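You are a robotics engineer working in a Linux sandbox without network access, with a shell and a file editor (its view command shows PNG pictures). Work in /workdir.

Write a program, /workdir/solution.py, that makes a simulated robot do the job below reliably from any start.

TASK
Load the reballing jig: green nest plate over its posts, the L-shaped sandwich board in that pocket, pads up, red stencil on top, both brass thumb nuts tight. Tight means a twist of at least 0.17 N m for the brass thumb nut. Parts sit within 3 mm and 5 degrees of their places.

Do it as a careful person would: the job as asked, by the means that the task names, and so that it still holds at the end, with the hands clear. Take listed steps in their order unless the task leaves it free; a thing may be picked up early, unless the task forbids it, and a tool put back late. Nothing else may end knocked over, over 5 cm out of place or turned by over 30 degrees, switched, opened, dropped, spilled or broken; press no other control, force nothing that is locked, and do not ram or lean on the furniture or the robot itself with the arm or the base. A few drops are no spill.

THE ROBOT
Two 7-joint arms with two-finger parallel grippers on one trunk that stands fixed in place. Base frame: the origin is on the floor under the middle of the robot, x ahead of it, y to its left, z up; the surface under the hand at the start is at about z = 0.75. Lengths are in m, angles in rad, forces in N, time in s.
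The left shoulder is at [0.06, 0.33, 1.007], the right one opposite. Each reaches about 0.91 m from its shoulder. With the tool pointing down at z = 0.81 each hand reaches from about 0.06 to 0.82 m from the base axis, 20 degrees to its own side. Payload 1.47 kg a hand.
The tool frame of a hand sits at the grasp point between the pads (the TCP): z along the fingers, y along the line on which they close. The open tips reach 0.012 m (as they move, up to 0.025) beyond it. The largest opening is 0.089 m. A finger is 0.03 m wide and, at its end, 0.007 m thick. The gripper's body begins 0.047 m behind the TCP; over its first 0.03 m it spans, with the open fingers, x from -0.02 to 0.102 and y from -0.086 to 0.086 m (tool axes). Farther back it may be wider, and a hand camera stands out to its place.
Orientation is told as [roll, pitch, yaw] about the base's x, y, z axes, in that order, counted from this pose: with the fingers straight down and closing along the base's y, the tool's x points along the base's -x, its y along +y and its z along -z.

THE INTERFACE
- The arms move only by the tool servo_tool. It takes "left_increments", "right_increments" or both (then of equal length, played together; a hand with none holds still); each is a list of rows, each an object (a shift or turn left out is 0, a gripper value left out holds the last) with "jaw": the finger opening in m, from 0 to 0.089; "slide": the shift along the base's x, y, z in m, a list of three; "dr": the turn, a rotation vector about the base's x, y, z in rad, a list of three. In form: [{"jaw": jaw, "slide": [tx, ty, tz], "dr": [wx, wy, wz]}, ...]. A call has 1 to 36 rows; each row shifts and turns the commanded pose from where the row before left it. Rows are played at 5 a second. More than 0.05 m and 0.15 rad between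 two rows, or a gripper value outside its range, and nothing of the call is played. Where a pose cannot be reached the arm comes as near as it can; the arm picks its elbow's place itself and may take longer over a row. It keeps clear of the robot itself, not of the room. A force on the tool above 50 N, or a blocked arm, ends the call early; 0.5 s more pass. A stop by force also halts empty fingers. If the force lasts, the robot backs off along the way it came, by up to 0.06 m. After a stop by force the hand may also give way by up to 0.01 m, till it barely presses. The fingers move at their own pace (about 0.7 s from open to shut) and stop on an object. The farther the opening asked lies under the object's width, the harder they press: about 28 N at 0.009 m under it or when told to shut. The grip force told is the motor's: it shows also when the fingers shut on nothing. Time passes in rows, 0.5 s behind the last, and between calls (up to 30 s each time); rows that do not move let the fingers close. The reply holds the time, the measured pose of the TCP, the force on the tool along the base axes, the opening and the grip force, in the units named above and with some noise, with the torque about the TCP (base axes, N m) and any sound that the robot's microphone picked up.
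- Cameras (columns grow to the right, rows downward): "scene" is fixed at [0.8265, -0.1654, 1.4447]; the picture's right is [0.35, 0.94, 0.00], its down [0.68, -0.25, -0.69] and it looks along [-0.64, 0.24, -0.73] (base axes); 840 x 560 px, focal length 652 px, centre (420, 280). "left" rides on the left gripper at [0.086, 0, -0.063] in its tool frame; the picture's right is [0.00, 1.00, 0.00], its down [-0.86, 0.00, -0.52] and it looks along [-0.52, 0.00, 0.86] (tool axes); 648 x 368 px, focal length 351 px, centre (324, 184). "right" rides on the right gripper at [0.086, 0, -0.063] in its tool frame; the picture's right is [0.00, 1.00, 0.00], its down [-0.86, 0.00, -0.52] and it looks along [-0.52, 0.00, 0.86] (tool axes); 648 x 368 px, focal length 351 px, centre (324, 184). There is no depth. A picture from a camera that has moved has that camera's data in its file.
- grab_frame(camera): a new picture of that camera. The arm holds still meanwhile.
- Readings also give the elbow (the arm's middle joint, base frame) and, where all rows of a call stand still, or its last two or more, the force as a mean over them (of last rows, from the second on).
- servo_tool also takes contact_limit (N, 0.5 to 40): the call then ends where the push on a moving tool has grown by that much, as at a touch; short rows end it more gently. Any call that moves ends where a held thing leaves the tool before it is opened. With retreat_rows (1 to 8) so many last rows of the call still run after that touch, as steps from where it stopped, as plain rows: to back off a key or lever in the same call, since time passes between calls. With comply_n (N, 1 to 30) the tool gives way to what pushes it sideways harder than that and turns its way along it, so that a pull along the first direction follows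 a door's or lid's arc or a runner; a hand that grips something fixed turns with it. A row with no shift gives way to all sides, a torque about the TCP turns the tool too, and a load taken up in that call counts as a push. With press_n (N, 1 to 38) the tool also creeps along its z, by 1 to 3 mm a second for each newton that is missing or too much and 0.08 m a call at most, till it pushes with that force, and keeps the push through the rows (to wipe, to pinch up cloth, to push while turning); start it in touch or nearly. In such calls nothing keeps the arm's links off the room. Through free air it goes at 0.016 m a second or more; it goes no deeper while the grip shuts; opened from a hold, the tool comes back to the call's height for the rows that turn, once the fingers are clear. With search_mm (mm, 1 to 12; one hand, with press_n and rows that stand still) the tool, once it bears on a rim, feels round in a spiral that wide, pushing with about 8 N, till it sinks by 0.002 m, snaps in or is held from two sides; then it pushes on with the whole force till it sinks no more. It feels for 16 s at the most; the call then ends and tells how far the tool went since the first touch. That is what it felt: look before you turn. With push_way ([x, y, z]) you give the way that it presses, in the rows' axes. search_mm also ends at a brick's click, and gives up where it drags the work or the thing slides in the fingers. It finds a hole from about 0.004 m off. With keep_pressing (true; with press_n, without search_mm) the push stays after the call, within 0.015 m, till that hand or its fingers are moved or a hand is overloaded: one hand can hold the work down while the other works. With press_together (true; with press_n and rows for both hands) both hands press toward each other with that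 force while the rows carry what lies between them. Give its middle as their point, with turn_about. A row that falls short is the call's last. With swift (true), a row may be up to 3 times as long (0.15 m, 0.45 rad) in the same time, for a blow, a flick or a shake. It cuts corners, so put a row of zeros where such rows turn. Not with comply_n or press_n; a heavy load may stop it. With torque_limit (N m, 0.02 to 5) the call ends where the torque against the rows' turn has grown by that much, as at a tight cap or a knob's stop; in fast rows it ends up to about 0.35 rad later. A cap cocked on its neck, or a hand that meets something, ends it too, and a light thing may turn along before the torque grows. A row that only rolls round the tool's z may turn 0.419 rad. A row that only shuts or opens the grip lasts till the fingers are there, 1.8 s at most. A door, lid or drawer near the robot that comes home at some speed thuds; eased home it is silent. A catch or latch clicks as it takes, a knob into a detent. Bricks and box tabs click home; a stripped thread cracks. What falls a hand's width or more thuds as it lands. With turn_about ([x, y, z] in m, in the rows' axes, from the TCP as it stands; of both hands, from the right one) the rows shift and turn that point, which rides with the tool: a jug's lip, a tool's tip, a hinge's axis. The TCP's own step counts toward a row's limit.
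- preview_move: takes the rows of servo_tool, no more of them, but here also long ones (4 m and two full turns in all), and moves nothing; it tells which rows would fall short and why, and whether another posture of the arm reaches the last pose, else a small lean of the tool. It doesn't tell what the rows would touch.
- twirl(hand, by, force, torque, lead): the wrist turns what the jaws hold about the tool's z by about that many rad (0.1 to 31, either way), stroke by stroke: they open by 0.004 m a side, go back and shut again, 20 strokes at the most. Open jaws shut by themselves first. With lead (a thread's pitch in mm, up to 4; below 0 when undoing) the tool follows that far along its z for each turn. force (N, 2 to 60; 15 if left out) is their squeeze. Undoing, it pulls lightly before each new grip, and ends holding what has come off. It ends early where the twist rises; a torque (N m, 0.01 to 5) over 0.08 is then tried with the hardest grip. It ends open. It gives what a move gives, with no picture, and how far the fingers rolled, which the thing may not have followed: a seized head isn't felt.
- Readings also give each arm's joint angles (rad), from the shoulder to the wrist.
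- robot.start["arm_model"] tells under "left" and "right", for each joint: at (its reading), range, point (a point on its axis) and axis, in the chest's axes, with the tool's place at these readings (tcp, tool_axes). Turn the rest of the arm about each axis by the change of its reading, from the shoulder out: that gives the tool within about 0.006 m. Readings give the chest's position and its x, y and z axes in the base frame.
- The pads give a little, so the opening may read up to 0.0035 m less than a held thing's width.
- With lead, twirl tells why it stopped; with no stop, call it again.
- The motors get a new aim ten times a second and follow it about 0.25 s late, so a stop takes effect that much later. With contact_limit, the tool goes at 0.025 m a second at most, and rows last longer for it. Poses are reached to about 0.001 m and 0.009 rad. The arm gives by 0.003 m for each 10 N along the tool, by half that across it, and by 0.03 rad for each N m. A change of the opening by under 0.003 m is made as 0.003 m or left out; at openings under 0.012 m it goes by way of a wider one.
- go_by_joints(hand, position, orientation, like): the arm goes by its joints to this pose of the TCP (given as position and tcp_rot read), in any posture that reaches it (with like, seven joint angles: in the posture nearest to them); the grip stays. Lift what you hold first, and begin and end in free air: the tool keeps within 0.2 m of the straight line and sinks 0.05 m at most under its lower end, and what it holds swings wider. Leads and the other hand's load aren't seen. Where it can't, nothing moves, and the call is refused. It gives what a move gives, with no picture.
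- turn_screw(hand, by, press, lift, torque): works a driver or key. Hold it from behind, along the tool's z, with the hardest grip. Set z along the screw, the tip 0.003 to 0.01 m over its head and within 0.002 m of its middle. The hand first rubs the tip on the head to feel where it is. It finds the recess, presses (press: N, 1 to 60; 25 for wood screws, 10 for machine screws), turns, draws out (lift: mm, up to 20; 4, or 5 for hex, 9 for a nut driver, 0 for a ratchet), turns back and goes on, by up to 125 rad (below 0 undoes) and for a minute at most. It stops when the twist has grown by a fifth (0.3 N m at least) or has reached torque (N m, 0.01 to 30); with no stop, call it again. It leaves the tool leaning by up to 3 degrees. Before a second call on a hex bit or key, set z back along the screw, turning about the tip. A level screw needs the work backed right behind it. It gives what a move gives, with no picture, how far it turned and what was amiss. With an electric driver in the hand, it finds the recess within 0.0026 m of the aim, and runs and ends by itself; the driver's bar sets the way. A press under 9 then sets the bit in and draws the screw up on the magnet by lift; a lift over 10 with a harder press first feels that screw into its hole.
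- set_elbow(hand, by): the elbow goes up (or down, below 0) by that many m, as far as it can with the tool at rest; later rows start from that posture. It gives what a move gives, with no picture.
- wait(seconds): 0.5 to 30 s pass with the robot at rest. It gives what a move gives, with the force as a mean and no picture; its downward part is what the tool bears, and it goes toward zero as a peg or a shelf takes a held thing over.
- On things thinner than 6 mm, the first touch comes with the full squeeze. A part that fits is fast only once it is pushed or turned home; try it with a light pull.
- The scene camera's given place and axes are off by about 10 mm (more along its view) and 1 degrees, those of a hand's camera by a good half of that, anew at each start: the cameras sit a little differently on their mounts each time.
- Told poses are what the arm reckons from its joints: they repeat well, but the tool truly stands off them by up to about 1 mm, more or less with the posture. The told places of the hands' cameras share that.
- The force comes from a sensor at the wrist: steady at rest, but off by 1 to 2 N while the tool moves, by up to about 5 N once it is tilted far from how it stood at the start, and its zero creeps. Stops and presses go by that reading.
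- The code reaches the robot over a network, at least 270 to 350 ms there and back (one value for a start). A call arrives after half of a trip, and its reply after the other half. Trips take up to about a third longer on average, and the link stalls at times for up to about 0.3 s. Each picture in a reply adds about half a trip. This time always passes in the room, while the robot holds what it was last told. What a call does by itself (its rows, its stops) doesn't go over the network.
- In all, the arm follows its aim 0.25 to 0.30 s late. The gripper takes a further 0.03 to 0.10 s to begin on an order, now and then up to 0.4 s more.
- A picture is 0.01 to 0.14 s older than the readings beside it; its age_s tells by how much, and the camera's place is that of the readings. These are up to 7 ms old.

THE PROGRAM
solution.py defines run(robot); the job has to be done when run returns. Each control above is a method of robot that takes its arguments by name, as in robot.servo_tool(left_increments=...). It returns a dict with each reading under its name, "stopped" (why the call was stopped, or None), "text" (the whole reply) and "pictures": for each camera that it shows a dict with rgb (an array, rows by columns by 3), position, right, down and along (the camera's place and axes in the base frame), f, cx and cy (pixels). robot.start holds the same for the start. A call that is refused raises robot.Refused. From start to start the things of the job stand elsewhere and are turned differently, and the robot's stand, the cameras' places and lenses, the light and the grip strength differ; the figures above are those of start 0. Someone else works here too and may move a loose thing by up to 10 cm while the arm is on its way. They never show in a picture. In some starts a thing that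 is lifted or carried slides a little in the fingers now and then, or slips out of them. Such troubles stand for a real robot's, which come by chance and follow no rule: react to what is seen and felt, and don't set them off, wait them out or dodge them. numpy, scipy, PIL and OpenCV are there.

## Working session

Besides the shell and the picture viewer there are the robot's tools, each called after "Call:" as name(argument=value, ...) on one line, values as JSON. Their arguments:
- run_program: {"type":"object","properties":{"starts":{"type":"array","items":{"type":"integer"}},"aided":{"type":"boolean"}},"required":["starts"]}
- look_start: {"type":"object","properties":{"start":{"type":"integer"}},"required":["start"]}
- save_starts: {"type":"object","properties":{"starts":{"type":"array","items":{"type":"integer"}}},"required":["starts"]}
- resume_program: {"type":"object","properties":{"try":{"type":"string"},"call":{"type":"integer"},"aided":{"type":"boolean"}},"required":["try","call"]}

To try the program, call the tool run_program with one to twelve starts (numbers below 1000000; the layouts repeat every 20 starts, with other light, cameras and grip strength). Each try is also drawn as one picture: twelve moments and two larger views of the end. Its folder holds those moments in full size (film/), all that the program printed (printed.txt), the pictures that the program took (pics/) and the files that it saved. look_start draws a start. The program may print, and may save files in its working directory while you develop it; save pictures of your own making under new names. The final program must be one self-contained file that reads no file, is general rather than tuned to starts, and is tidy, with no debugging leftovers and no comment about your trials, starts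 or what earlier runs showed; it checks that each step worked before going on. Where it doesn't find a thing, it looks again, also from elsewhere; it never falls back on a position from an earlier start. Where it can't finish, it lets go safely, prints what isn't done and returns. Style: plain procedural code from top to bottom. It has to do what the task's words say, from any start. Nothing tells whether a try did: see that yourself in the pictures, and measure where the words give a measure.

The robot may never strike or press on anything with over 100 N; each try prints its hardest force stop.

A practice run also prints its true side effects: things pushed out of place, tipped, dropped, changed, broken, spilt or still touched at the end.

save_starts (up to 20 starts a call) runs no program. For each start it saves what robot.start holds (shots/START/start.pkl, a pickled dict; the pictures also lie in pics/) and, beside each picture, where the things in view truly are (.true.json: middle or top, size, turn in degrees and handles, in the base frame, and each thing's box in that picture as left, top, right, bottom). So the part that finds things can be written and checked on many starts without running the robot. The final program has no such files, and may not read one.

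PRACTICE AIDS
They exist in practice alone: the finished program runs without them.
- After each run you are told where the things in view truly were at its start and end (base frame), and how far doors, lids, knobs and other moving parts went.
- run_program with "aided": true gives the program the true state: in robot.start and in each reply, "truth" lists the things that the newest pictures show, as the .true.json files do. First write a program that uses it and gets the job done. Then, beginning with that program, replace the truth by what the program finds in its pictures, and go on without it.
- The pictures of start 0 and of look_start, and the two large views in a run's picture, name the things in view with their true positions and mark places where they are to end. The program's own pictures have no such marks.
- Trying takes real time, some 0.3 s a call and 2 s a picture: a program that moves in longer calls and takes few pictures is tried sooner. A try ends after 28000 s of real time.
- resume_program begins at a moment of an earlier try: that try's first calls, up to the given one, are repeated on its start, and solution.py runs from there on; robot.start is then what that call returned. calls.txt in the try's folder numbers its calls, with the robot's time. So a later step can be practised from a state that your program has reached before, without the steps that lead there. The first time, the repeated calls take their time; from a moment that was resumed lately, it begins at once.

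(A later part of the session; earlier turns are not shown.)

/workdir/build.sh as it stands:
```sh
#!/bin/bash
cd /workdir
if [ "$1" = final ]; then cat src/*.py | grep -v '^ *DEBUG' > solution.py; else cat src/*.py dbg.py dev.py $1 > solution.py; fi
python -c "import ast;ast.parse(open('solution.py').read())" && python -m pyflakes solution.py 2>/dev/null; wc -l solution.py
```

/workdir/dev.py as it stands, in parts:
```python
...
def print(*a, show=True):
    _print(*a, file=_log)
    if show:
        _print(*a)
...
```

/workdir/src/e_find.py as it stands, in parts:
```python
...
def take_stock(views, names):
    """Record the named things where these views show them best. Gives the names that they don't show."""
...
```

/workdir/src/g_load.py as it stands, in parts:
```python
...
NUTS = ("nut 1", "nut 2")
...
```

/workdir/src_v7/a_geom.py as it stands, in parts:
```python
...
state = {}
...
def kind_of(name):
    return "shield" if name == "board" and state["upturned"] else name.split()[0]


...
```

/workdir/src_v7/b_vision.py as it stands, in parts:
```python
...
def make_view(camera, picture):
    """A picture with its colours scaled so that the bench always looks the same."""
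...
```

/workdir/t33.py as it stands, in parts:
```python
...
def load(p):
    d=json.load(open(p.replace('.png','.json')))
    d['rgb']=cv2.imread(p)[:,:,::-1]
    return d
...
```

```bash
cd /workdir; cat src/e_find.py; cat src/d_look.py
```

```text
# ---------------------------------------------------------------- finding things

def appearance(name):
    """The kind of outline by which a thing is seen from above, and where that lies in the thing's frame."""
    return (top_of_stack(), frame(SEAT[top_of_stack()])) if name == "jig" else (kind_of(name), np.eye(4))


def kinds_for(name):
    """The outlines to look for when a thing is sought. A board that has been lifted may have fallen on its face."""
    return ["board", "shield"] if name == "board" and state["pads"] is not None else [appearance(name)[0]]


def lies_flat(pose):
    return abs(pose[2, 3] - TABLE) < 1e-6 and tilt_of(pose) < 1e-3


def boxes_round(name, margin=0):
    """The boxes of all things but the named one, widened by a margin."""
    return [box for other, pose in state["things"].items() if other != name
            for box in boxes_of(other, pose, (margin, margin, 0))]


def twin_of(name):
    """The pose of the other nut, in a list; for other things an empty one."""
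    return [pose for other, pose in state["things"].items() if other != name and kind_of(other) == kind_of(name)]


def sightings(view, name, kind):
    """Where a view shows the named thing, by this outline, flat on the bench, as (pose, share)."""
    offset = appearance(name)[1]
    eye = camera_pose(view)[:3, 3]
    mounted = [box for pose in twin_of(name) if not lies_flat(pose) for box in boxes_of(name, pose, 0.008)]
    kit = [pose for other, pose in state["things"].items() if other != name]
    found = []
    for pose, share in detect(view, kind, TABLE + offset[2, 3]):
        share -= 2 * max(0, min((gap(pose, other) for other in kit), default=0) - 0.2)
        if view["camera"] == "scene":
            share -= 0.2 * sum(other == kind and gap(pose, place) < 0.03 for other, place in state["doubted"])
        if kind == "shield":
            # The jig and the stencil's foil are just as grey.
            share -= 0.35 + any(distance_to(other, place, pose[:3, 3]) < 0 for other, place in others_on_bench(name))
        if share > 0.45 and not covered(eye, pose[None, :3, 3], mounted)[0]:
            found.append((pose @ np.linalg.inv(offset), share))
    for twin in filter(lies_flat, twin_of(name)):
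        if len(found) > 1:
            found.pop(int(np.argmin([gap(pose, twin) for pose, _ in found])))
        elif found and gap(found[0][0], twin) < (0.03 if view["camera"] == "scene" else 0.012):
            found = []
    return found


def record(name, pose, kind=None):
    """Keep a new pose. The jig stays flat, with its ends the way round that they were; its load goes with it."""
    if name == "board" and kind:
        state["upturned"] = kind == "shield"
    if name == "jig":
        pose = level(*pose[:2, 3], TABLE, yaw_of(pose) + math.pi * is_reversed(pose, state["things"].get(name, pose)))
    if kind_of(name) == "nut":
        pose = level(*pose[:3, 3], math.atan2(pose[1, 2], pose[0, 2])) @ frame(turn=(0, tilt_of(pose), 0))
    state["things"][name] = pose
    if name == "jig":
        state["things"].update({other: seat_of(other) for other in state["loaded"]})


def take_stock(views, names):
    """Record the named things where these views show them best. Gives the names that they don't show."""
    missing = []
    for name in names:
        found = [(pose, share, kind) for view, kind in product(views, kinds_for(name))
                 for pose, share in sightings(view, name, kind)]
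        if found:
            pose, _, kind = best_fit(found)
            record(name, pose, kind)
        else:
            missing.append(name)
    return missing


def survey(names, more_views=()):
    """Find the named things from afar: by the scene camera, then by the hands' cameras, from the kit outward."""
    for hand in HANDS:
        park(hand)
    missing = take_stock([look("scene"), *more_views], names)
    DEBUG("survey", names, missing, [_p(state["things"][name]) for name in names if name not in missing])
    spots = [frame((x, y, TABLE)) for x in (0.48, 0.32, 0.64) for y in (0, 0.17, -0.17, 0.34, -0.34)]
    while missing and spots:
        spots.sort(key=lambda spot: sum(gap(spot, pose) ** 2 for pose in state["things"].values()))
        spot = spots.pop(0)
        hand = nearer_hand(spot)
        for roll in (-1.6, 1.6):
            if missing:
                travel(hand, viewpoint(hand, spot, 0.95, bearing(hand, spot) + math.pi + roll), WIDE_OPEN)
                missing = take_stock([look(hand)], missing)
                DEBUG("sweep", spot[:2, 3], missing, [_p(state["things"][name]) for name in names if name not in missing])
    if missing:
        raise RuntimeError("I can't find the " + " or the ".join(missing))


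def prepare(hand):
    """Calibrate a hand's camera, and look for the plates anew where that fails."""
    for limit in (1.0, 1.4, 1.8, 2.2, 2.6):
        if calibrate(hand, limit):
            return
        survey(["nest", "stencil"])
    raise RuntimeError(f"I can't calibrate the {hand} camera")


def correct_scene_camera(first_seen):
    """Shift the scene camera, and what only it has seen, by the error that the hands' cameras have found in it."""
    measured = [name for name in ("jig", "nest", "stencil") if state["things"][name] is not first_seen[name]]
    shift = min((state["things"][name][:3, 3] - first_seen[name][:3, 3] for name in measured), key=np.linalg.norm)
    if np.linalg.norm(shift) < 0.06:
        state["camera error"]["scene"] = frame(shift @ look("scene")["told"][:3, :3])
        state["things"].update({name: shifted(pose, shift) for name, pose in first_seen.items()
                                if state["things"][name] is pose})


def measure(view, name, covers=()):
    """Update a thing's place from a hand's view. Gives how far it has moved, or None if it isn't seen."""
    kind, offset = appearance(name)
    before = state["things"][name]
    covers = list(covers) + ([] if name == "jig" else boxes_round(name))
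    if lies_flat(before):
        seen = [pose for pose, _ in sightings(view, name, kind)]
        guesses = [before] + sorted(seen, key=lambda pose: gap(pose, before))[:1]
        pose, share = best_fit(fit([view], kind, guess @ offset, LYING, (12, 6, 3, 2.5),
                                   covers + (stack_covers(guess) if name == "jig" else [])) for guess in guesses)
        pose = level(*pose[:2, 3], TABLE, yaw_of(pose))
    else:
        pose, share = fit_pads(view, [before]) if kind == "board" else fit([view], kind, before, SHIFTED, covers=covers)
        pose = along_ray(view, pose, before[2, 3])
    DEBUG("measure", kind, view, pose @ offset, share, between(before, pose), covers)
    if share < (0.6 if lies_flat(before) else 0.4):
        return None
    record(name, pose)
    corner = np.array(SIZE[kind]) / 2 * (kind != "nut")
    return max(gap(pose, before), math.dist(apply(pose, corner), apply(before, corner)))


def search_again(name):
    """Look for a thing from afar, since it isn't where it was expected."""
    state["doubted"].append((appearance(name)[0], state["things"][name]))
    survey([name])


def locate(hand, name, yaw):
    """Look at a thing that lies flat, and look for it anew till it is where it is expected."""
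    for attempt in range(8):
        height, turn = ((CRUISE_HEIGHT, 0), (0.86, 0.6))[attempt % 2]
        travel(hand, viewpoint(hand, state["things"][name], height, yaw + turn), WIDE_OPEN)
        moved = measure(look(hand), name)
        if moved is not None and moved < 0.04:
            return
        if moved is None and attempt % 2:
            if name != "jig":
                examine(name)
                return
            search_again(name)
    raise RuntimeError(f"I can't make out the {name}")


def settle(name):
    """Take the small errors out of the pose of a thing that rests on the bench."""
    pose = state["things"][name]
    lowest = corners_of(name, pose)[:, 2].min() - TABLE
    if abs(pose[2, 3] - TABLE) < 0.002 and tilt_of(pose) * SIZE[kind_of(name)][0] < 0.004:
        record(name, level(*pose[:2, 3], TABLE, yaw_of(pose)))
    elif lowest < 0.002:
        record(name, shifted(pose, [0, 0, -lowest]))


def recognise(views, name, least):
    """The pose and kind of a thing in views from several sides, where its share is over least; or None."""
    expected = state["things"][name]
    for kind in kinds_for(name):
        found = detect_askew(views, kind, boxes_round(name))
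        if kind == "shield":
            found.append(fit(views, kind, expected, LOOSE, covers=boxes_round(name)))
        DEBUG_ALL("examined", kind, views[1], found, expected)
        poses = [pose for pose, share in found if share > least + 0.2 * (kind == "shield")
                 and all(gap(pose, twin) > 0.012 for twin in twin_of(name))]
        if poses:
            return min(poses, key=lambda pose: gap(pose, expected)), kind
    return None


def examine(name):
    """Look from three sides at a thing that may lie at any slope and height, and look for it anew if it isn't there."""
    for attempt in range(8):
        expected = state["things"][name]
        hand = nearer_hand(expected)
        views = []
        for roll in np.array([1.3, 0, -1.3]) + (0, 0.6, -0.6)[attempt % 3]:
            yaw = bearing(hand, expected) + math.pi + roll
            travel(hand, viewpoint(hand, expected, (0.87, 0.92)[attempt % 2], yaw), WIDE_OPEN)
            views.append(look(hand))
        found = recognise(views, name, 0.6 - 0.02 * attempt)
        if found:
            record(name, *found)
            settle(name)
            if gap(state["things"][name], expected) < 0.04:
                return
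        elif attempt % 2:
            search_again(name)
    raise RuntimeError(f"I can't make out the {name}")


def inspect_jig():
    """Measure the jig. While it is bare, also tell its thick post from its thin one."""
    hand, vote = nearer_hand(state["things"]["jig"]), 0.0
    for turn in (0.3, 0.9, -0.5, -1.2):
        locate(hand, "jig", bearing(hand, state["things"]["jig"]) + math.pi + turn)
        if top_of_stack() != "jig":
            return
        travel(hand, viewpoint(hand, state["things"]["jig"], CARRY_HEIGHT, yaw_of(hand_pose(hand))))
        view = look(hand)
        if measure(view, "jig") is not None:
            vote += thick_post_ahead(view, state["things"]["jig"])
        if abs(vote) > 0.7:
            break
    DEBUG("vote", vote)
    if vote < 0:
        state["things"]["jig"] = state["things"]["jig"] @ level(0, 0, 0, math.pi)


# ---------------------------------------------------------------- looking

GRID_STEP = 0.004
BENCH_GRID = np.array([[(x, y, TABLE) for y in np.arange(-0.56, 0.56, GRID_STEP)]
                       for x in np.arange(0.12, 0.92, GRID_STEP)])
# The views for calibrating a hand's camera: the wrist's roll, the hand's height and its offset to the side.
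CALIBRATION_VIEWS = ((2.4, 0.93, 0), (1.2, 0.85, 0), (0, 0.92, 0.06), (0, 0.92, -0.06),
                     (-1.2, 0.93, 0), (-2.4, 0.85, 0))


def look(camera):
    """A new view. What a hand's fingers hide is marked in it, and the bare bench that it shows is remembered."""
    view = make_view(camera, state["robot"].grab_frame(camera=camera)["pictures"][camera])
    if camera in HANDS:
        state["offset"][camera] += view["told"][:3, 3] - apply(hand_pose(camera), CAMERA_ON_HAND)
        opening = reading(camera, "grip_width")
        for side in (1, -1):
            low, high = sorted(side * (opening / 2 + reach) for reach in (0.001, 0.03))
            view["covers"].append((hand_pose(camera), np.array([-0.017, low, -tip_depth(opening) - 0.001]),
                                   np.array([0.017, high, 0.05])))
        pixels = project(view, apply(np.linalg.inv(camera_pose(view)), BENCH_GRID.reshape(-1, 3)))
        inside = (pixels > 0).all(axis=1) & (pixels < view["rgb"].shape[1::-1]).all(axis=1)
        state["bare"] |= (inside & (sample(layer(view, "bench", True), pixels) > 0.9)).reshape(BENCH_GRID.shape[:2])
    return view


def seat_of(name):
    return state["things"]["jig"] @ frame(SEAT[name])


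def top_of_stack():
    """The largest thing that is seen from above on the jig."""
    return [name for name in ("jig", "nest", "stencil") if name in state["loaded"]][-1]


def stack_covers(jig):
    """Boxes round the posts and the nuts on them."""
    nuts = [name for name in state["loaded"] if kind_of(name) == "nut"]
    return boxes_of("jig", jig)[1:] + [box for name in nuts for box in boxes_of(name, jig @ frame(SEAT[name]))]


def viewpoint(hand, target, height, yaw):
    """The easiest pose near this yaw from which a hand's camera has the target well in sight."""
    back = 0.3 * (height - CARRY_HEIGHT)
    poses = [level(*target[:2, 3], height, yaw + turn) @ frame((-back, 0, 0)) for turn in (0, 0.35, -0.35, 0.7, -0.7)]
    for pull in np.arange(0, 0.3, 0.02):
        for pose in poses:
            toward = np.append(np.array([0.45, SHOULDER[hand][1] / 2]) - pose[:2, 3], 0)
            pose = shifted(pose, pull * toward / np.linalg.norm(toward))
            if strain(hand, pose) < 0.95:
                return pose
    return pose


def nearer_hand(pose):
    return min(HANDS, key=lambda hand: abs(math.dist(pose[:2, 3], SHOULDER[hand][:2]) - 0.45))


def calibrate(hand, limit):
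    """Find how the hand's camera sits on its mount, from views of one plate that agree to within limit pixels."""
    name = min(("nest", "stencil"), key=lambda name: math.dist(state["things"][name][:2, 3], SHOULDER[hand][:2]))
    target, fits = state["things"][name], []
    for roll, height, aside in CALIBRATION_VIEWS:
        yaw = bearing(hand, target) + math.pi + roll
        travel(hand, viewpoint(hand, level(*target[:3, 3], yaw) @ frame((0, aside, 0)), height, yaw), WIDE_OPEN)
        view = look(hand)
        pose, share = best_fit(fit([view], name, pose, LOOSE) for pose, _ in detect(view, name, target[2, 3]))
        if share < 0.6:
            return False
        if not fits:
            target = level(*pose[:2, 3], target[2, 3], yaw_of(pose))
        fits.append((view, pose))

    # A view may take one end of the plate for the other, so most of them decide.
    if sum(is_reversed(pose, target) for _, pose in fits) > len(fits) / 2:
        target = target @ level(0, 0, 0, math.pi)
    seen = [(view, find_edges(view, name, pose @ level(0, 0, 0, math.pi * is_reversed(pose, target)), 2.5))
            for view, pose in fits]
    spread = np.array([0.02] * 3 + [0.03] * 3 + [1.0] * 3)
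    change, guess = np.zeros(9), target
    for tolerance in (20, 10, 5, 2, 1, 0.5, 0.5, 0.5):
        terms = [edge_errors(view, target, edges) for view, edges in seen]
        error = np.concatenate([term[0] for term in terms])
        slope = np.vstack([np.c_[by_camera, by_thing[:, [0, 1, 5]]] for _, by_thing, by_camera in terms])
        weighted = slope.T / (1 + (error / tolerance) ** 2)
        change -= np.linalg.solve(weighted @ slope + np.diag(spread ** -2.0), weighted @ error + change / spread ** 2)
        state["camera error"][hand] = frame(change[:3], change[3:6])
        target = guess @ level(change[6], change[7], 0, change[8])
    worst = max(np.median(abs(term[0])) for term in terms)
    print(f"The {hand} camera fits its views to {worst:.2f} px.")
    if worst > limit:
        state["camera error"][hand] = np.eye(4)
        return False
    state["things"][name] = target
    return True


def thick_post_ahead(view, jig):
    """Above 0 where the post on the jig's +x side shows the edges of the thick shank."""
    camera = camera_pose(view)
    eye = between(jig, camera)[:3, 3]
    heights = np.linspace(0.021, 0.032, 12)
    vote = 0.0
    for side in (1, -1):
        foot = np.array([side * POST_X, 0, 0])
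        across = np.cross(eye - foot, [0, 0, 1])
        across /= np.linalg.norm(across)
        offsets = np.arange(-0.007, 0.00701, 0.00025)
        points = foot + offsets[:, None, None] * across + heights[None, :, None] * np.array([0, 0, 1])
        pixels = project(view, apply(between(camera, jig), points.reshape(-1, 3)))
        profile = sample(layer(view, "bright"), pixels)
        steps = abs(np.gradient(np.log(profile.reshape(len(offsets), -1) + 5).mean(axis=1)))
        wide, narrow = (steps[abs(abs(offsets) - radius) < 0.0007].mean() for radius in (0.005, 0.003))
        vote += side * (wide - narrow) / (wide + narrow + 0.002)
    return vote
```

```bash
cd /workdir; cat lib.py dbg.py dev.py; ls shots shots/3000 shots/3000/pics; diff -r src_v7 src
```

```text
import pickle,glob
for f in sorted(glob.glob('src/*.py')): exec(open(f).read())
exec(open('dbg.py').read())
np.set_printoptions(precision=4,suppress=True,linewidth=200)
state['camera error']={c:np.eye(4) for c in ['scene','left','right']}
def DEBUG(*a): pass
def P(pose): return "%s %s" % (np.round(pose[:3, 3] * 1000, 1), np.round(np.degrees(turn_of(pose)), 2))
def views(n,s='*'):
    V=pickle.load(open(glob.glob('runs/%03d_start%s'%(n,s))[0]+'/views.pkl','rb'))
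    for v in V:
        v['rgb']=np.float32(v['rgb']); v['layers']={}
        state['camera error'][v['camera']]=v['error']
    return V
def crop(v,pose,half,z=5,img=None):
    u=project(v,apply(between(camera_pose(v),pose),[[0,0,0.003]]))[0]
    M=np.array([[z,0,half*z-(u[0]+.5)*z+z/2],[0,z,half*z-(u[1]+.5)*z+z/2]])
    im=np.clip(v['rgb'] if img is None else np.repeat(img[...,None],3,2),0,255).astype(np.uint8)[:,:,::-1]
    return cv2.warpAffine(np.ascontiguousarray(im),M,(2*half*z,2*half*z),flags=cv2.INTER_CUBIC),M
def mark(im,M,v,kind,p,covers=()):
    e=find_edges(v,kind,p,3,covers)
    u=project(v,apply(between(camera_pose(v),p),e['points']))
    for a,m,s,f in zip(u,e['pixels'],e['seen'],e['found']):
        if f: cv2.circle(im,tuple(np.int32((M@[*m,1])*16)),28,(255,255,0),-1,cv2.LINE_AA,4)
        cv2.circle(im,tuple(np.int32((M@[*a,1])*16)),20,(255,0,255) if s else (0,0,0),-1,cv2.LINE_AA,4)
    return im
def overlay(v,kind,p,covers=(),z=2,reach=3,base=None):
    im=cv2.resize(np.clip(v['rgb'] if base is None else base,0,255).astype(np.uint8)[:,:,::-1].copy(),None,fx=z,fy=z,interpolation=cv2.INTER_CUBIC)
    e=find_edges(v,kind,p,reach,covers)
    u=project(v,apply(between(camera_pose(v),p),e['points']))
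    for a,m,s,f in zip(u,e['pixels'],e['seen'],e['found']):
        if f: cv2.circle(im,tuple(np.int32(((m+.5)*z-.5)*16)),20,(255,255,0),-1,cv2.LINE_AA,4)
        cv2.circle(im,tuple(np.int32(np.clip((a+.5)*z-.5,-1e4,1e4)*16)),14,(255,0,255) if s else (0,0,0),-1,cv2.LINE_AA,4)
    return im


import pickle as _pk
np.set_printoptions(precision=4, suppress=True, linewidth=200)
_n = [0]
_truth = [[]]
def _p(pose):
    return "%s %s" % (np.round(pose[:3, 3] * 1000, 1), np.round(np.degrees(turn_of(pose)), 2))
_log = open("debug.txt", "w", buffering=1)
_print = print
def print(*a, show=True):
    _print(*a, file=_log)
    if show:
        _print(*a)
def DEBUG(tag, *a):
    print = lambda *x: globals()["print"](*x, show=False)
    t = "[%.0f]" % state["reply"]["time"]
    if len(a) > 3 and isinstance(a[1], dict):
        name, view, pose, share = a[:4]
        _n[0] += 1
        print(t, "#%d" % _n[0], tag, name, view["camera"], _p(pose), "share %.2f" % share, "| " + _p(a[4]) if len(a) > 4 else "")
        key = {"nest": "nest", "board": "sandwich", "shield": "sandwich", "stencil": "stencil", "nut": "thumb nut", "jig": "reballing"}[kind_of(name)]
        near = [x for x in _truth[0] if key in x["name"]]
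        if near:
            x = min(near, key=lambda x: math.dist(x["centre"], pose[:3, 3]))
            if x.get("tilt", 0) > 2 or math.dist(x["centre"][:2], pose[:2, 3]) > 0.005:
                print("      TRUE", x["centre"], "yaw", x["yaw"], "tilt", x.get("tilt"), x.get("foot_top_z"))
        covers = a[5] if len(a) > 5 else ()
        cv2.imwrite("o%03d.jpg" % _n[0], overlay(view, kind_of(name), pose, covers))
    else:
        print(t, tag, *[np.round(x, 4) if isinstance(x, float) else x for x in a])
def DEBUG_ALL(tag, kind, view, found, expected):
    for pose, share in found:
        DEBUG(tag, kind, view, pose, share, between(expected, pose))
        print("      tilt %.0f" % math.degrees(tilt_of(pose)), "middle", np.round(apply(pose, [0, 0, SIZE[kind][2] / 2]) * 1000, 1), show=False)
    if not found:
        print("examined: nothing", show=False)
_look, _views = look, []
def look(camera):
    v = _look(camera)
    _views.append({k: (np.float16(x) if k == "rgb" else x) for k, x in v.items() if k != "layers"} | {"error": state["camera error"][camera].copy(), "time": state["reply"]["time"], "hand": hand_pose(camera) if camera in HANDS else None})
    return v
_calls = [0]
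_note = note
def note(reply):
    _note(reply)
    bits = []
    for h in HANDS:
        f = np.array(reply[h + "_contact_force"])
        if h not in state["parked"]:
            bits.append("%s %s rot %s F %s w %.4f g %.0f q %s" % (h[0], np.round(np.array(reply[h + "_position"]) * 1000, 1), np.round(reply[h + "_tcp_rot"], 2), f, reply[h + "_grip_width"], reply[h + "_grasp_force"], np.round(reply[h + "_joint angles"], 1).tolist()))
    import inspect as _i
    who = ">".join(f.function for f in _i.stack(0)[1:6][::-1] if f.function not in ("play", "run", "<module>"))
    sound = [l for l in reply["text"].split("\n") if "sound" in l.lower() or "heard" in l.lower()]
    print("   . %.1f" % reply["time"], who, *bits, reply["stopped"] or "", *sound, show=False)
    return reply
_run = run
def run(robot):
    grab = robot.grab_frame
    def grab_frame(**k):
        reply = grab(**k)
        truth = reply.get("truth") or []
        _truth[0] = truth.get("things", []) if isinstance(truth, dict) else truth
        return reply
    robot.grab_frame = grab_frame
    try:
        _run(robot)
    finally:
        for h in HANDS:
            print("camera", h, _p(state["camera error"][h]), state["offset"][h], show=False)
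        _pk.dump(_views, open("views.pkl", "wb"))
shots:
0
1
10
11
12
13
14
15
16
17
18
19
2
3
3000
3001
3002
3003
3004
3005
3006
3007
3008
3009
3010
3011
3012
3013
3014
3015
3016
3017
3018
3019
4
5
6
7
8
9

shots/3000:
pics
start.pkl

shots/3000/pics:
000_left.json
000_left.png
000_left.true.json
000_right.json
000_right.png
000_right.true.json
000_scene.json
000_scene.png
000_scene.true.json
diff -r src_v7/c_motion.py src/c_motion.py
102c102
<     """Take a hand out of the way and out of the scene camera's view, with its arm in an easy posture."""
---
>     """Take a hand out of the way, with its arm in an easy posture."""
diff -r src_v7/e_find.py src/e_find.py
31c31
<     """Where a view shows the named thing, by this outline, flat on the bench; the likeliest place first."""
---
>     """Where a view shows the named thing, by this outline, flat on the bench, as (pose, share)."""
45,46c45
<             found.append((share, pose @ np.linalg.inv(offset)))
<     poses = [pose for _, pose in sorted(found, key=lambda item: -item[0])]
---
>             found.append((pose @ np.linalg.inv(offset), share))
48,52c47,51
<         if len(poses) > 1:
<             poses.pop(int(np.argmin([gap(pose, twin) for pose in poses])))
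<         else:
<             poses = [pose for pose in poses if gap(pose, twin) > (0.03 if view["camera"] == "scene" else 0.012)]
<     return poses
---
>         if len(found) > 1:
>             found.pop(int(np.argmin([gap(pose, twin) for pose, _ in found])))
>         elif found and gap(found[0][0], twin) < (0.03 if view["camera"] == "scene" else 0.012):
>             found = []
>     return found
68,69c67,68
< def take_stock(view, names):
<     """Record the named things that a view shows. Gives the names that it doesn't."""
---
> def take_stock(views, names):
>     """Record the named things where these views show them best. Gives the names that they don't show."""
72c71,72
<         found = [(pose, kind) for kind in kinds_for(name) for pose in sightings(view, name, kind)]
---
>         found = [(pose, share, kind) for view, kind in product(views, kinds_for(name))
>                  for pose, share in sightings(view, name, kind)]
74c74,75
<             record(name, *found[0])
---
>             pose, _, kind = best_fit(found)
>             record(name, pose, kind)
80,81c81,82
< def survey(names):
<     """Find the named things from afar: by the scene camera, then by the hands' cameras from several places."""
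---
> def survey(names, more_views=()):
>     """Find the named things from afar: by the scene camera, then by the hands' cameras, from the kit outward."""
84c85
<     missing = take_stock(look("scene"), names)
---
>     missing = take_stock([look("scene"), *more_views], names)
86,87c87,91
<     middle = state["things"].get("jig", frame((0.5, 0, TABLE)))
<     for x, y in ((0, 0), (-0.08, 0.15), (-0.08, -0.15), (0.08, 0.15), (0.08, -0.15), (-0.05, 0.3), (-0.05, -0.3)):
---
>     spots = [frame((x, y, TABLE)) for x in (0.48, 0.32, 0.64) for y in (0, 0.17, -0.17, 0.34, -0.34)]
>     while missing and spots:
>         spots.sort(key=lambda spot: sum(gap(spot, pose) ** 2 for pose in state["things"].values()))
>         spot = spots.pop(0)
>         hand = nearer_hand(spot)
89,94c93,96
<             if not missing:
<                 return
<             target = shifted(middle, (x, y, 0))
<             hand = nearer_hand(target)
<             travel(hand, viewpoint(hand, target, 0.95, bearing(hand, target) + math.pi + roll), WIDE_OPEN)
<             missing = take_stock(look(hand), missing)
---
>             if missing:
>                 travel(hand, viewpoint(hand, spot, 0.95, bearing(hand, spot) + math.pi + roll), WIDE_OPEN)
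>                 missing = take_stock([look(hand)], missing)
>                 DEBUG("sweep", spot[:2, 3], missing, [_p(state["things"][name]) for name in names if name not in missing])
124c126,127
<         guesses = [before] + sorted(sightings(view, name, kind), key=lambda pose: gap(pose, before))[:1]
---
>         seen = [pose for pose, _ in sightings(view, name, kind)]
>         guesses = [before] + sorted(seen, key=lambda pose: gap(pose, before))[:1]
diff -r src_v7/g_load.py src/g_load.py
279c279,281
<     survey(["nest", "stencil", "jig", "board", *NUTS])
---
>     # The plates are the hardest to mistake, so they tell where to look for the rest.
>     for names in (["nest", "stencil"], ["jig", "board", *NUTS]):
>         survey(names, [make_view("scene", state["robot"].start["pictures"]["scene"])])
```

```bash
cd /workdir; python - <<'E'
import json
d=json.load(open('shots/3000/pics/000_scene.true.json'))
print(json.dumps(d)[:2500])
E
cat > t34.py <<'E'
exec(open('lib.py').read())
import json,sys
from multiprocessing import Pool
key = {"nest": "nest", "board": "sandwich", "stencil": "stencil", "nut": "thumb nut", "jig": "reballing"}
def one(s):
    st=pickle.load(open('shots/%d/start.pkl'%s,'rb'))
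    tr=json.load(open('shots/%d/pics/000_scene.true.json'%s))
    tr=tr['things'] if isinstance(tr,dict) else tr
    state.update({"things":{}, "loaded":["jig"], "pads":None,"upturned":False,"doubted":[]})
    v=make_view('scene',st['pictures']['scene'])
    miss=take_stock([v],["nest","stencil"]); miss+=take_stock([v],["jig","board",*NUTS])
    out=[]
    for n,p in state['things'].items():
        near=[x for x in tr if key[kind_of(n)] in x['name']]
        if not near: out.append(n+':not in truth'); continue
        d=min(math.dist(x['centre'][:2],p[:2,3]) for x in near)
        out.append('%s %.0f%s'%(n,1000*d,' !!' if d>0.04 else ''))
    return '%d cam %s missing %s | %s'%(s,np.round(st['pictures']['scene']['position'],2),miss,', '.join(out))
with Pool(4) as p:
    for r in p.imap(one,list(range(20))+list(range(3000,3020))): print(r,flush=True)
E
nproc; time python t34.py
```

```text
{"time_s": 0.0, "things": [{"name": "green nest plate", "centre": [0.326, 0.09, 0.755], "size": [0.1, 0.056, 0.011], "yaw": -95.0, "tilt": 0, "foot_top_z": [0.75, 0.761], "box": [451, 379, 553, 441]}, {"name": "sandwich board", "centre": [0.456, -0.174, 0.752], "size": [0.046, 0.03, 0.005], "yaw": -45.0, "tilt": 0, "foot_top_z": [0.75, 0.755], "box": [193, 449, 250, 484]}, {"name": "red stencil", "centre": [0.296, -0.083, 0.754], "size": [0.1, 0.056, 0.008], "yaw": -177.0, "tilt": 0, "foot_top_z": [0.75, 0.758], "box": [317, 337, 383, 407]}, {"name": "brass thumb nut", "centre": [0.257, 0.042, 0.757], "size": [0.024, 0.024, 0.014], "yaw": -71.0, "tilt": 0, "foot_top_z": [0.75, 0.764], "box": [455, 348, 477, 368]}, {"name": "brass thumb nut", "centre": [0.425, 0.125, 0.757], "size": [0.024, 0.024, 0.014], "yaw": 32.0, "tilt": 0, "foot_top_z": [0.75, 0.764], "box": [518, 472, 544, 498]},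 {"name": "drinking glass", "centre": [0.512, 0.305, 0.793], "size": [0.064, 0.062, 0.085], "yaw": 90.0, "tilt": 0, "foot_top_z": [0.75, 0.835], "box": [715, 510, 811, 560]}, {"name": "reballing jig", "centre": [0.415, 0.02, 0.774], "size": [0.106, 0.074, 0.047], "yaw": -90.0, "tilt": 0, "foot_top_z": [0.75, 0.797], "box": [363, 422, 482, 503]}, {"name": "battery charger plug", "centre": [0.58, 0.39, 0.806], "size": [0.036, 0.04, 0.043], "yaw": 0.0, "tilt": 90, "foot_top_z": [0.786, 0.826]}, {"name": "board brush", "centre": [0.54, -0.178, 0.753], "size": [0.132, 0.014, 0.007], "yaw": 121.0, "tilt": 0, "foot_top_z": [0.75, 0.757], "box": [104, 513, 257, 560]}, {"name": "polishing cloth", "centre": [0.564, 0.056, 0.75], "corners": [[0.482, 0.096, 0.751], [0.528, -0.024, 0.75], [0.649, 0.016, 0.751], [0.603, 0.136, 0.75]], "top_z": 0.751, "own_corners": [[0.649, 0.016, 0.751], [0.603, 0.136, 0.75], [0.482, 0.096, 0.751], [0.528, -0.024, 0.75]], "lies_open": 1.0, "box": [354, 536, 504, 560]}, {"name": "press weight", "centre": [0.615, -0.24, 0.776], "size": [0.08, 0.048, 0.052], "yaw": 66.0, "tilt": 0, "foot_top_z": [0.75, 0.802], "box": [46, 548, 77, 560]}, {"name": "battery charger cord", "centre": [0.655, 0.293, 0.759], "corners": [[0.579, 0.371, 0.756], [0.767, 0.207, 0.757], [0.767, 0.207, 0.757], [0.582, 0.382, 0.755]], "top_z": 0.776}, {"name": "steel parts dish", "centre": [0.615, -0.065, 0.758], "size": [0.08, 0.078, 0.015], "yaw": 90.0, "tilt": 0, "foot_top_z": [0.75, 0.765]}, {"name": "old phone screen", "centre": [0.56, -0.385, 0.751], "size": [0.15, 0.07, 0.002], "y
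2
0 cam [ 0.83 -0.17  1.44] missing [] | nest 7, stencil 8, jig 6, board 6, nut 1 8, nut 2 6
1 cam [ 0.89 -0.33  1.41] missing ['stencil'] | nest 40 !!, jig 32, board 37, nut 1 31, nut 2 36
2 cam [ 0.9  -0.14  1.46] missing [] | nest 12, stencil 20, jig 15, board 13, nut 1 18, nut 2 17
3 cam [ 0.73 -0.05  1.54] missing [] | nest 10, stencil 10, jig 8, board 11, nut 1 6, nut 2 11
4 cam [ 0.81 -0.6   1.39] missing [] | nest 26, stencil 15, jig 18, board 9, nut 1 6, nut 2 19
5 cam [ 0.79 -0.43  1.49] missing [] | nest 9, stencil 15, jig 13, board 10, nut 1 17, nut 2 9
6 cam [0.7  0.48 1.43] missing [] | nest 25, stencil 40 !!, jig 29, board 28, nut 1 27, nut 2 33
7 cam [1.   0.1  1.31] missing ['stencil'] | nest 17, jig 15, board 20, nut 1 21, nut 2 20
8 cam [-0.15 -0.42  1.45] missing ['stencil'] | nest 20, jig 18, board 17, nut 1 18, nut 2 15
9 cam [0.83 0.01 1.49] missing [] | nest 28, stencil 32, jig 28, board 31, nut 1 29, nut 2 32
10 cam [ 0.73 -0.82  1.51] missing [] | nest 23, stencil 23, jig 21, board 22, nut 1 23, nut 2 26
11 cam [1.2  0.38 1.57] missing ['stencil'] | nest 16, jig 14, board 19, nut 1 17, nut 2 16
12 cam [ 1.03 -0.12  1.31] missing ['stencil'] | nest 9, jig 7, board 13, nut 1 7, nut 2 9
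13 cam [ 0.18 -0.64  1.32] missing [] | nest 25, stencil 18, jig 22, board 22, nut 1 19, nut 2 20
14 cam [ 0.88 -0.05  1.44] missing [] | nest 21, stencil 23, jig 21, board 24, nut 1 24, nut 2 23
15 cam [-0.06 -0.46  1.49] missing [] | nest 18, stencil 13, jig 17, board 20, nut 1 15, nut 2 15
16 cam [ 0.98 -0.08  1.35] missing [] | nest 9, stencil 7, jig 7, board 6, nut 1 5, nut 2 6
17 cam [0.72 0.   1.55] missing ['stencil'] | nest 7, jig 7, board 8, nut 1 8, nut 2 8
18 cam [ 1.05 -0.06  1.79] missing [] | nest 22, stencil 23, jig 23, board 23, nut 1 23, nut 2 23
19 cam [ 1.38 -0.52  1.49] missing ['stencil'] | nest 32, jig 26, board 30, nut 1 28, nut 2 25
3000 cam [0.91 0.1  1.35] missing [] | nest 7, stencil 8, jig 6, board 7, nut 1 6, nut 2 8
3001 cam [0.85 0.13 1.51] missing ['stencil'] | nest 6, jig 4, board 5, nut 1 5, nut 2 7
3002 cam [1.12 0.39 1.65] missing ['stencil'] | nest 2, jig 3, board 3, nut 1 4, nut 2 4
3003 cam [0.7  0.12 1.54] missing [] | nest 5, stencil 5, jig 2, board 5, nut 1 6, nut 2 3
3004 cam [ 0.83 -0.27  1.56] missing [] | nest 9, stencil 12, jig 9, board 12, nut 1 14, nut 2 12
3005 cam [ 1.07 -0.43  1.8 ] missing [] | nest 20, stencil 19, jig:not in truth, board 20, nut 1 19, nut 2 20
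3006 cam [0.06 0.69 1.44] missing [] | nest 9, stencil 10, jig 9, board 7, nut 1 8, nut 2 9
3007 cam [ 0.98 -0.01  1.37] missing ['stencil'] | nest 15, jig 11, board 12, nut 1 10, nut 2 9
3008 cam [0.67 0.39 1.37] missing [] | nest 0, stencil 12, jig 5, board 5, nut 1 1, nut 2 8
3009 cam [ 0.84 -0.24  1.42] missing ['stencil'] | nest 20, jig 19, board 21, nut 1 20, nut 2 19
3010 cam [0.85 0.09 1.49] missing [] | nest 17, stencil 17, jig 16, board 17, nut 1 16, nut 2 17
3011 cam [1.04 0.54 1.67] missing ['stencil'] | nest 35, jig 32, board 39, nut 1 35, nut 2 33
3012 cam [ 0.99 -0.1   1.38] missing ['stencil'] | nest 21, jig 18, board 22, nut 1 17, nut 2 21
3013 cam [1.23 0.2  1.55] missing [] | nest 14, stencil 12, jig 12, board 13, nut 1 12, nut 2 12
3014 cam [1.02 0.25 1.75] missing ['stencil'] | nest 27, jig 30, board 35, nut 1 29, nut 2 34
3015 cam [ 0.75 -0.27  1.45] missing [] | nest 16, stencil 15, jig 14, board 16, nut 1 14, nut 2 15
3016 cam [-0.17 -0.41  1.43] missing ['stencil'] | nest 29, jig 29, board 26, nut 1 25, nut 2 23
3017 cam [ 0.33 -0.62  1.31] missing ['stencil', 'board'] | nest 47 !!, jig 36, nut 1 32, nut 2 35
3018 cam [1.01 0.24 1.79] missing [] | nest 22, stencil 19, jig 19, board 20, nut 1 20, nut 2 20
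3019 cam [0.98 0.41 1.42] missing [] | nest 5, stencil 4, jig 6, board 5, nut 1 4, nut 2 4
real	0m8.696s
user	0m15.491s
sys	0m1.349s
```

```bash
cd /workdir; ./build.sh
```

```text
1837 solution.py
```

Call:
run_program(starts=[2003,3016,3017,3006], aided=true)

```text
start 2003: the program ran to its end; ended at 851 s after 305 calls; force stops 0; side effects: none; picture: runs/044_start2003/film.png
truly, at the start (base frame, m): green nest plate middle [0.43, 0.154, 0.755], turned 65.0 degrees; sandwich board middle [0.25, -0.017, 0.752], turned -69.0 degrees; red stencil middle [0.274, -0.132, 0.754], turned -104.0 degrees; brass thumb nut middle [0.435, -0.194, 0.757], turned -160.0 degrees; brass thumb nut middle [0.315, 0.141, 0.757], turned -83.0 degrees; drinking glass middle [0.512, 0.305, 0.793], turned 90.0 degrees; reballing jig middle [0.415, 0.02, 0.774], turned -90.0 degrees; board brush middle [0.54, -0.178, 0.753], turned 121.0 degrees; polishing cloth middle [0.564, 0.056, 0.75], its own corners [[0.649, 0.016, 0.751], [0.603, 0.136, 0.75], [0.482, 0.096, 0.751], [0.528, -0.024, 0.75]], 100% lying open; battery charger plug middle [0.58, 0.39, 0.806], turned 0.0 degrees; press weight middle [0.615, -0.24, 0.776], turned 66.0 degrees; old phone screen middle [0.56, -0.385, 0.751], turned 90.0 degrees; battery charger cord middle [0.655, 0.293, 0.759]; steel parts dish middle [0.615, -0.065, 0.758], turned 90.0 degrees; spare battery middle [0.7, 0.145, 0.752], turned 93.0 degrees; spare battery middle [0.695, 0.225, 0.752], turned 86.0 degrees
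truly, at the end (base frame, m): green nest plate middle [0.415, 0.019, 0.773], turned -91.0 degrees; red stencil middle [0.415, 0.019, 0.783], turned -91.0 degrees; brass thumb nut middle [0.414, -0.02, 0.794], turned 125.0 degrees; brass thumb nut middle [0.415, 0.058, 0.794], turned 14.0 degrees; top right small parts cabinet drawer middle [0.415, 0.595, 0.848], slid to 0.0 (shut 0.0, open 0.125); second right small parts cabinet drawer middle [0.415, 0.595, 0.775], slid to 0.0 (shut 0.0, open 0.125); drinking glass middle [0.512, 0.305, 0.793], turned 90.0 degrees; battery charger plug middle [0.58, 0.39, 0.806], turned 0.0 degrees; old phone screen middle [0.56, -0.385, 0.751], turned 90.0 degrees; third right small parts cabinet drawer middle [0.415, 0.595, 0.702], slid to 0.0 (shut 0.0, open 0.125)
truly, parts that move: top right small parts cabinet drawer slides from 0 (shut) to 125 (open) mm: 0 at the start, 0 to 0 on the way, 0 at the end; second right small parts cabinet drawer slides from 0 (shut) to 125 (open) mm: 0 at the start, 0 to 0 on the way, 0 at the end; third right small parts cabinet drawer slides from 0 (shut) to 125 (open) mm: 0 at the start, 0 to 0 on the way, 0 at the end; charger switch slides from 0 (shut) to 10 (open) mm: 0 at the start, 0 to 0 on the way, 0 at the end
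The left camera fits its views to 0.19 px.
The right camera fits its views to 0.19 px.
The nest is in its place.
The board is in its place.
The stencil is in its place.
The nut 1 is in its place.
The nut 2 is in its place.
The jig is loaded and both nuts are tight.

start 3016: the program ran to its end; ended at 869 s after 292 calls; force stops 0; side effects: none; picture: runs/044_start3016/film.png
truly, at the start (base frame, m): green nest plate middle [0.394, 0.141, 0.755], turned -161.0 degrees; sandwich board middle [0.37, -0.008, 0.752], turned 66.0 degrees; red stencil middle [0.461, -0.214, 0.754], turned -132.0 degrees; brass thumb nut middle [0.36, -0.074, 0.757], turned -160.0 degrees; brass thumb nut middle [0.346, -0.129, 0.757], turned 116.0 degrees; reballing jig middle [0.465, -0.03, 0.774], turned -90.0 degrees; drinking glass middle [0.562, 0.255, 0.793], turned 90.0 degrees; polishing cloth middle [0.614, 0.006, 0.75], its own corners [[0.699, -0.034, 0.751], [0.653, 0.086, 0.75], [0.532, 0.046, 0.751], [0.578, -0.074, 0.75]], 100% lying open; battery charger plug middle [0.63, 0.34, 0.806], turned 0.0 degrees; board brush middle [0.59, -0.228, 0.753], turned 121.0 degrees; battery charger cord middle [0.705, 0.243, 0.759]; spare battery middle [0.75, 0.095, 0.752], turned 93.0 degrees; spare battery middle [0.745, 0.175, 0.752], turned 86.0 degrees; steel parts dish middle [0.665, -0.115, 0.758], turned 90.0 degrees; press weight middle [0.665, -0.29, 0.776], turned 66.0 degrees
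truly, at the end (base frame, m): green nest plate middle [0.464, -0.03, 0.773], turned -92.0 degrees; red stencil middle [0.464, -0.03, 0.783], turned -92.0 degrees; brass thumb nut middle [0.465, 0.009, 0.794], turned 94.0 degrees; brass thumb nut middle [0.463, -0.069, 0.794], turned -2.0 degrees; top right small parts cabinet drawer middle [0.465, 0.545, 0.848], slid to 0.0 (shut 0.0, open 0.125); second right small parts cabinet drawer middle [0.465, 0.545, 0.775], slid to 0.0 (shut 0.0, open 0.125); drinking glass middle [0.562, 0.255, 0.793], turned 90.0 degrees; battery charger plug middle [0.63, 0.34, 0.806], turned 0.0 degrees; third right small parts cabinet drawer middle [0.465, 0.545, 0.702], slid to 0.0 (shut 0.0, open 0.125)
truly, parts that move: top right small parts cabinet drawer slides from 0 (shut) to 125 (open) mm: 0 at the start, 0 to 0 on the way, 0 at the end; second right small parts cabinet drawer slides from 0 (shut) to 125 (open) mm: 0 at the start, 0 to 0 on the way, 0 at the end; third right small parts cabinet drawer slides from 0 (shut) to 125 (open) mm: 0 at the start, 0 to 0 on the way, 0 at the end
The left camera fits its views to 0.47 px.
The right camera fits its views to 0.73 px.
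The nest is in its place.
The board is in its place.
The stencil is in its place.
The nut 1 is in its place.
The nut 2 is in its place.
The jig is loaded and both nuts are tight.

start 3017: the program ran to its end; ended at 1016 s after 387 calls; force stops 0; side effects: none; picture: runs/044_start3017/film.png
truly, at the start (base frame, m): green nest plate middle [0.437, 0.254, 0.755], turned -82.0 degrees; sandwich board middle [0.271, 0.21, 0.752], turned -165.0 degrees; red stencil middle [0.32, -0.162, 0.754], turned 17.0 degrees; brass thumb nut middle [0.312, 0.04, 0.757], turned -157.0 degrees; brass thumb nut middle [0.446, -0.081, 0.757], turned 77.0 degrees; drinking glass middle [0.512, 0.355, 0.793], turned 90.0 degrees; battery charger plug middle [0.58, 0.44, 0.806], turned 0.0 degrees; board brush middle [0.54, -0.128, 0.753], turned 121.0 degrees; battery charger cord middle [0.655, 0.343, 0.759]; press weight middle [0.615, -0.19, 0.776], turned 66.0 degrees; polishing cloth middle [0.564, 0.106, 0.75], its own corners [[0.649, 0.066, 0.751], [0.603, 0.186, 0.75], [0.482, 0.146, 0.751], [0.528, 0.026, 0.75]], 100% lying open; reballing jig middle [0.415, 0.07, 0.774], turned -90.0 degrees; spare battery middle [0.695, 0.275, 0.752], turned 86.0 degrees; spare battery middle [0.7, 0.195, 0.752], turned 93.0 degrees; old phone screen middle [0.56, -0.335, 0.751], turned 90.0 degrees; steel parts dish middle [0.615, -0.015, 0.758], turned 90.0 degrees
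truly, at the end (base frame, m): green nest plate middle [0.416, 0.069, 0.773], turned -90.0 degrees; red stencil middle [0.416, 0.069, 0.783], turned -90.0 degrees; brass thumb nut middle [0.415, 0.108, 0.794], turned -118.0 degrees; brass thumb nut middle [0.415, 0.03, 0.794], turned -3.0 degrees; drinking glass middle [0.512, 0.355, 0.793], turned 90.0 degrees; battery charger plug middle [0.58, 0.44, 0.806], turned 0.0 degrees
truly, parts that move: top right small parts cabinet drawer slides from 0 (shut) to 125 (open) mm: 0 at the start, 0 to 0 on the way, 0 at the end; second right small parts cabinet drawer slides from 0 (shut) to 125 (open) mm: 0 at the start, 0 to 0 on the way, 0 at the end; charger switch slides from 0 (shut) to 10 (open) mm: 0 at the start, 0 to 0 on the way, 0 at the end
The left camera fits its views to 0.44 px.
The right camera fits its views to 0.29 px.
The nest has slipped out of the fingers.
The nest has slipped out of the fingers.
The nest is in its place.
The board is in its place.
The stencil has slipped out of the fingers.
The stencil is in its place.
The nut 1 is in its place.
The nut 2 is in its place.
The jig is loaded and both nuts are tight.

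start 3006: the program ran to its end; ended at 837 s after 283 calls; force stops 0; side effects: none; picture: runs/044_start3006/film.png
truly, at the start (base frame, m): green nest plate middle [0.443, 0.245, 0.755], turned 89.0 degrees; sandwich board middle [0.286, 0.195, 0.752], turned 62.0 degrees; red stencil middle [0.333, -0.064, 0.754], turned 137.0 degrees; brass thumb nut middle [0.366, 0.216, 0.757], turned -18.0 degrees; brass thumb nut middle [0.326, 0.086, 0.757], turned -120.0 degrees; drinking glass middle [0.512, 0.355, 0.793], turned 90.0 degrees; reballing jig middle [0.415, 0.07, 0.774], turned -90.0 degrees; battery charger plug middle [0.58, 0.44, 0.806], turned 0.0 degrees; steel parts dish middle [0.615, -0.015, 0.758], turned 90.0 degrees; board brush middle [0.54, -0.128, 0.753], turned 121.0 degrees; polishing cloth middle [0.564, 0.106, 0.75], its own corners [[0.649, 0.066, 0.751], [0.603, 0.186, 0.75], [0.482, 0.146, 0.751], [0.528, 0.026, 0.75]], 100% lying open; press weight middle [0.615, -0.19, 0.776], turned 66.0 degrees; battery charger cord middle [0.655, 0.343, 0.759]; spare battery middle [0.7, 0.195, 0.752], turned 93.0 degrees; blunt opening shim middle [0.737, -0.181, 0.754], turned 90.0 degrees; spare battery middle [0.695, 0.275, 0.752], turned 86.0 degrees
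truly, at the end (base frame, m): green nest plate middle [0.415, 0.069, 0.773], turned -90.0 degrees; red stencil middle [0.415, 0.069, 0.783], turned -90.0 degrees; brass thumb nut middle [0.415, 0.109, 0.794], turned 32.0 degrees; brass thumb nut middle [0.415, 0.031, 0.794], turned -73.0 degrees; drinking glass middle [0.512, 0.355, 0.793], turned 90.0 degrees; battery charger plug middle [0.58, 0.44, 0.806], turned 0.0 degrees; logic board middle [0.56, -0.465, 0.751], turned 92.0 degrees; old phone screen middle [0.56, -0.335, 0.751], turned 90.0 degrees; logic board middle [0.56, -0.54, 0.751], turned 88.0 degrees
truly, parts that move: charger switch slides from 0 (shut) to 10 (open) mm: 0 at the start, 0 to 0 on the way, 0 at the end
The left camera fits its views to 0.36 px.
The right camera fits its views to 0.93 px.
The nest is in its place.
The board is in its place.
The stencil is in its place.
The nut 1 is in its place.
The nut 2 is in its place.
The jig is loaded and both nuts are tight.
```

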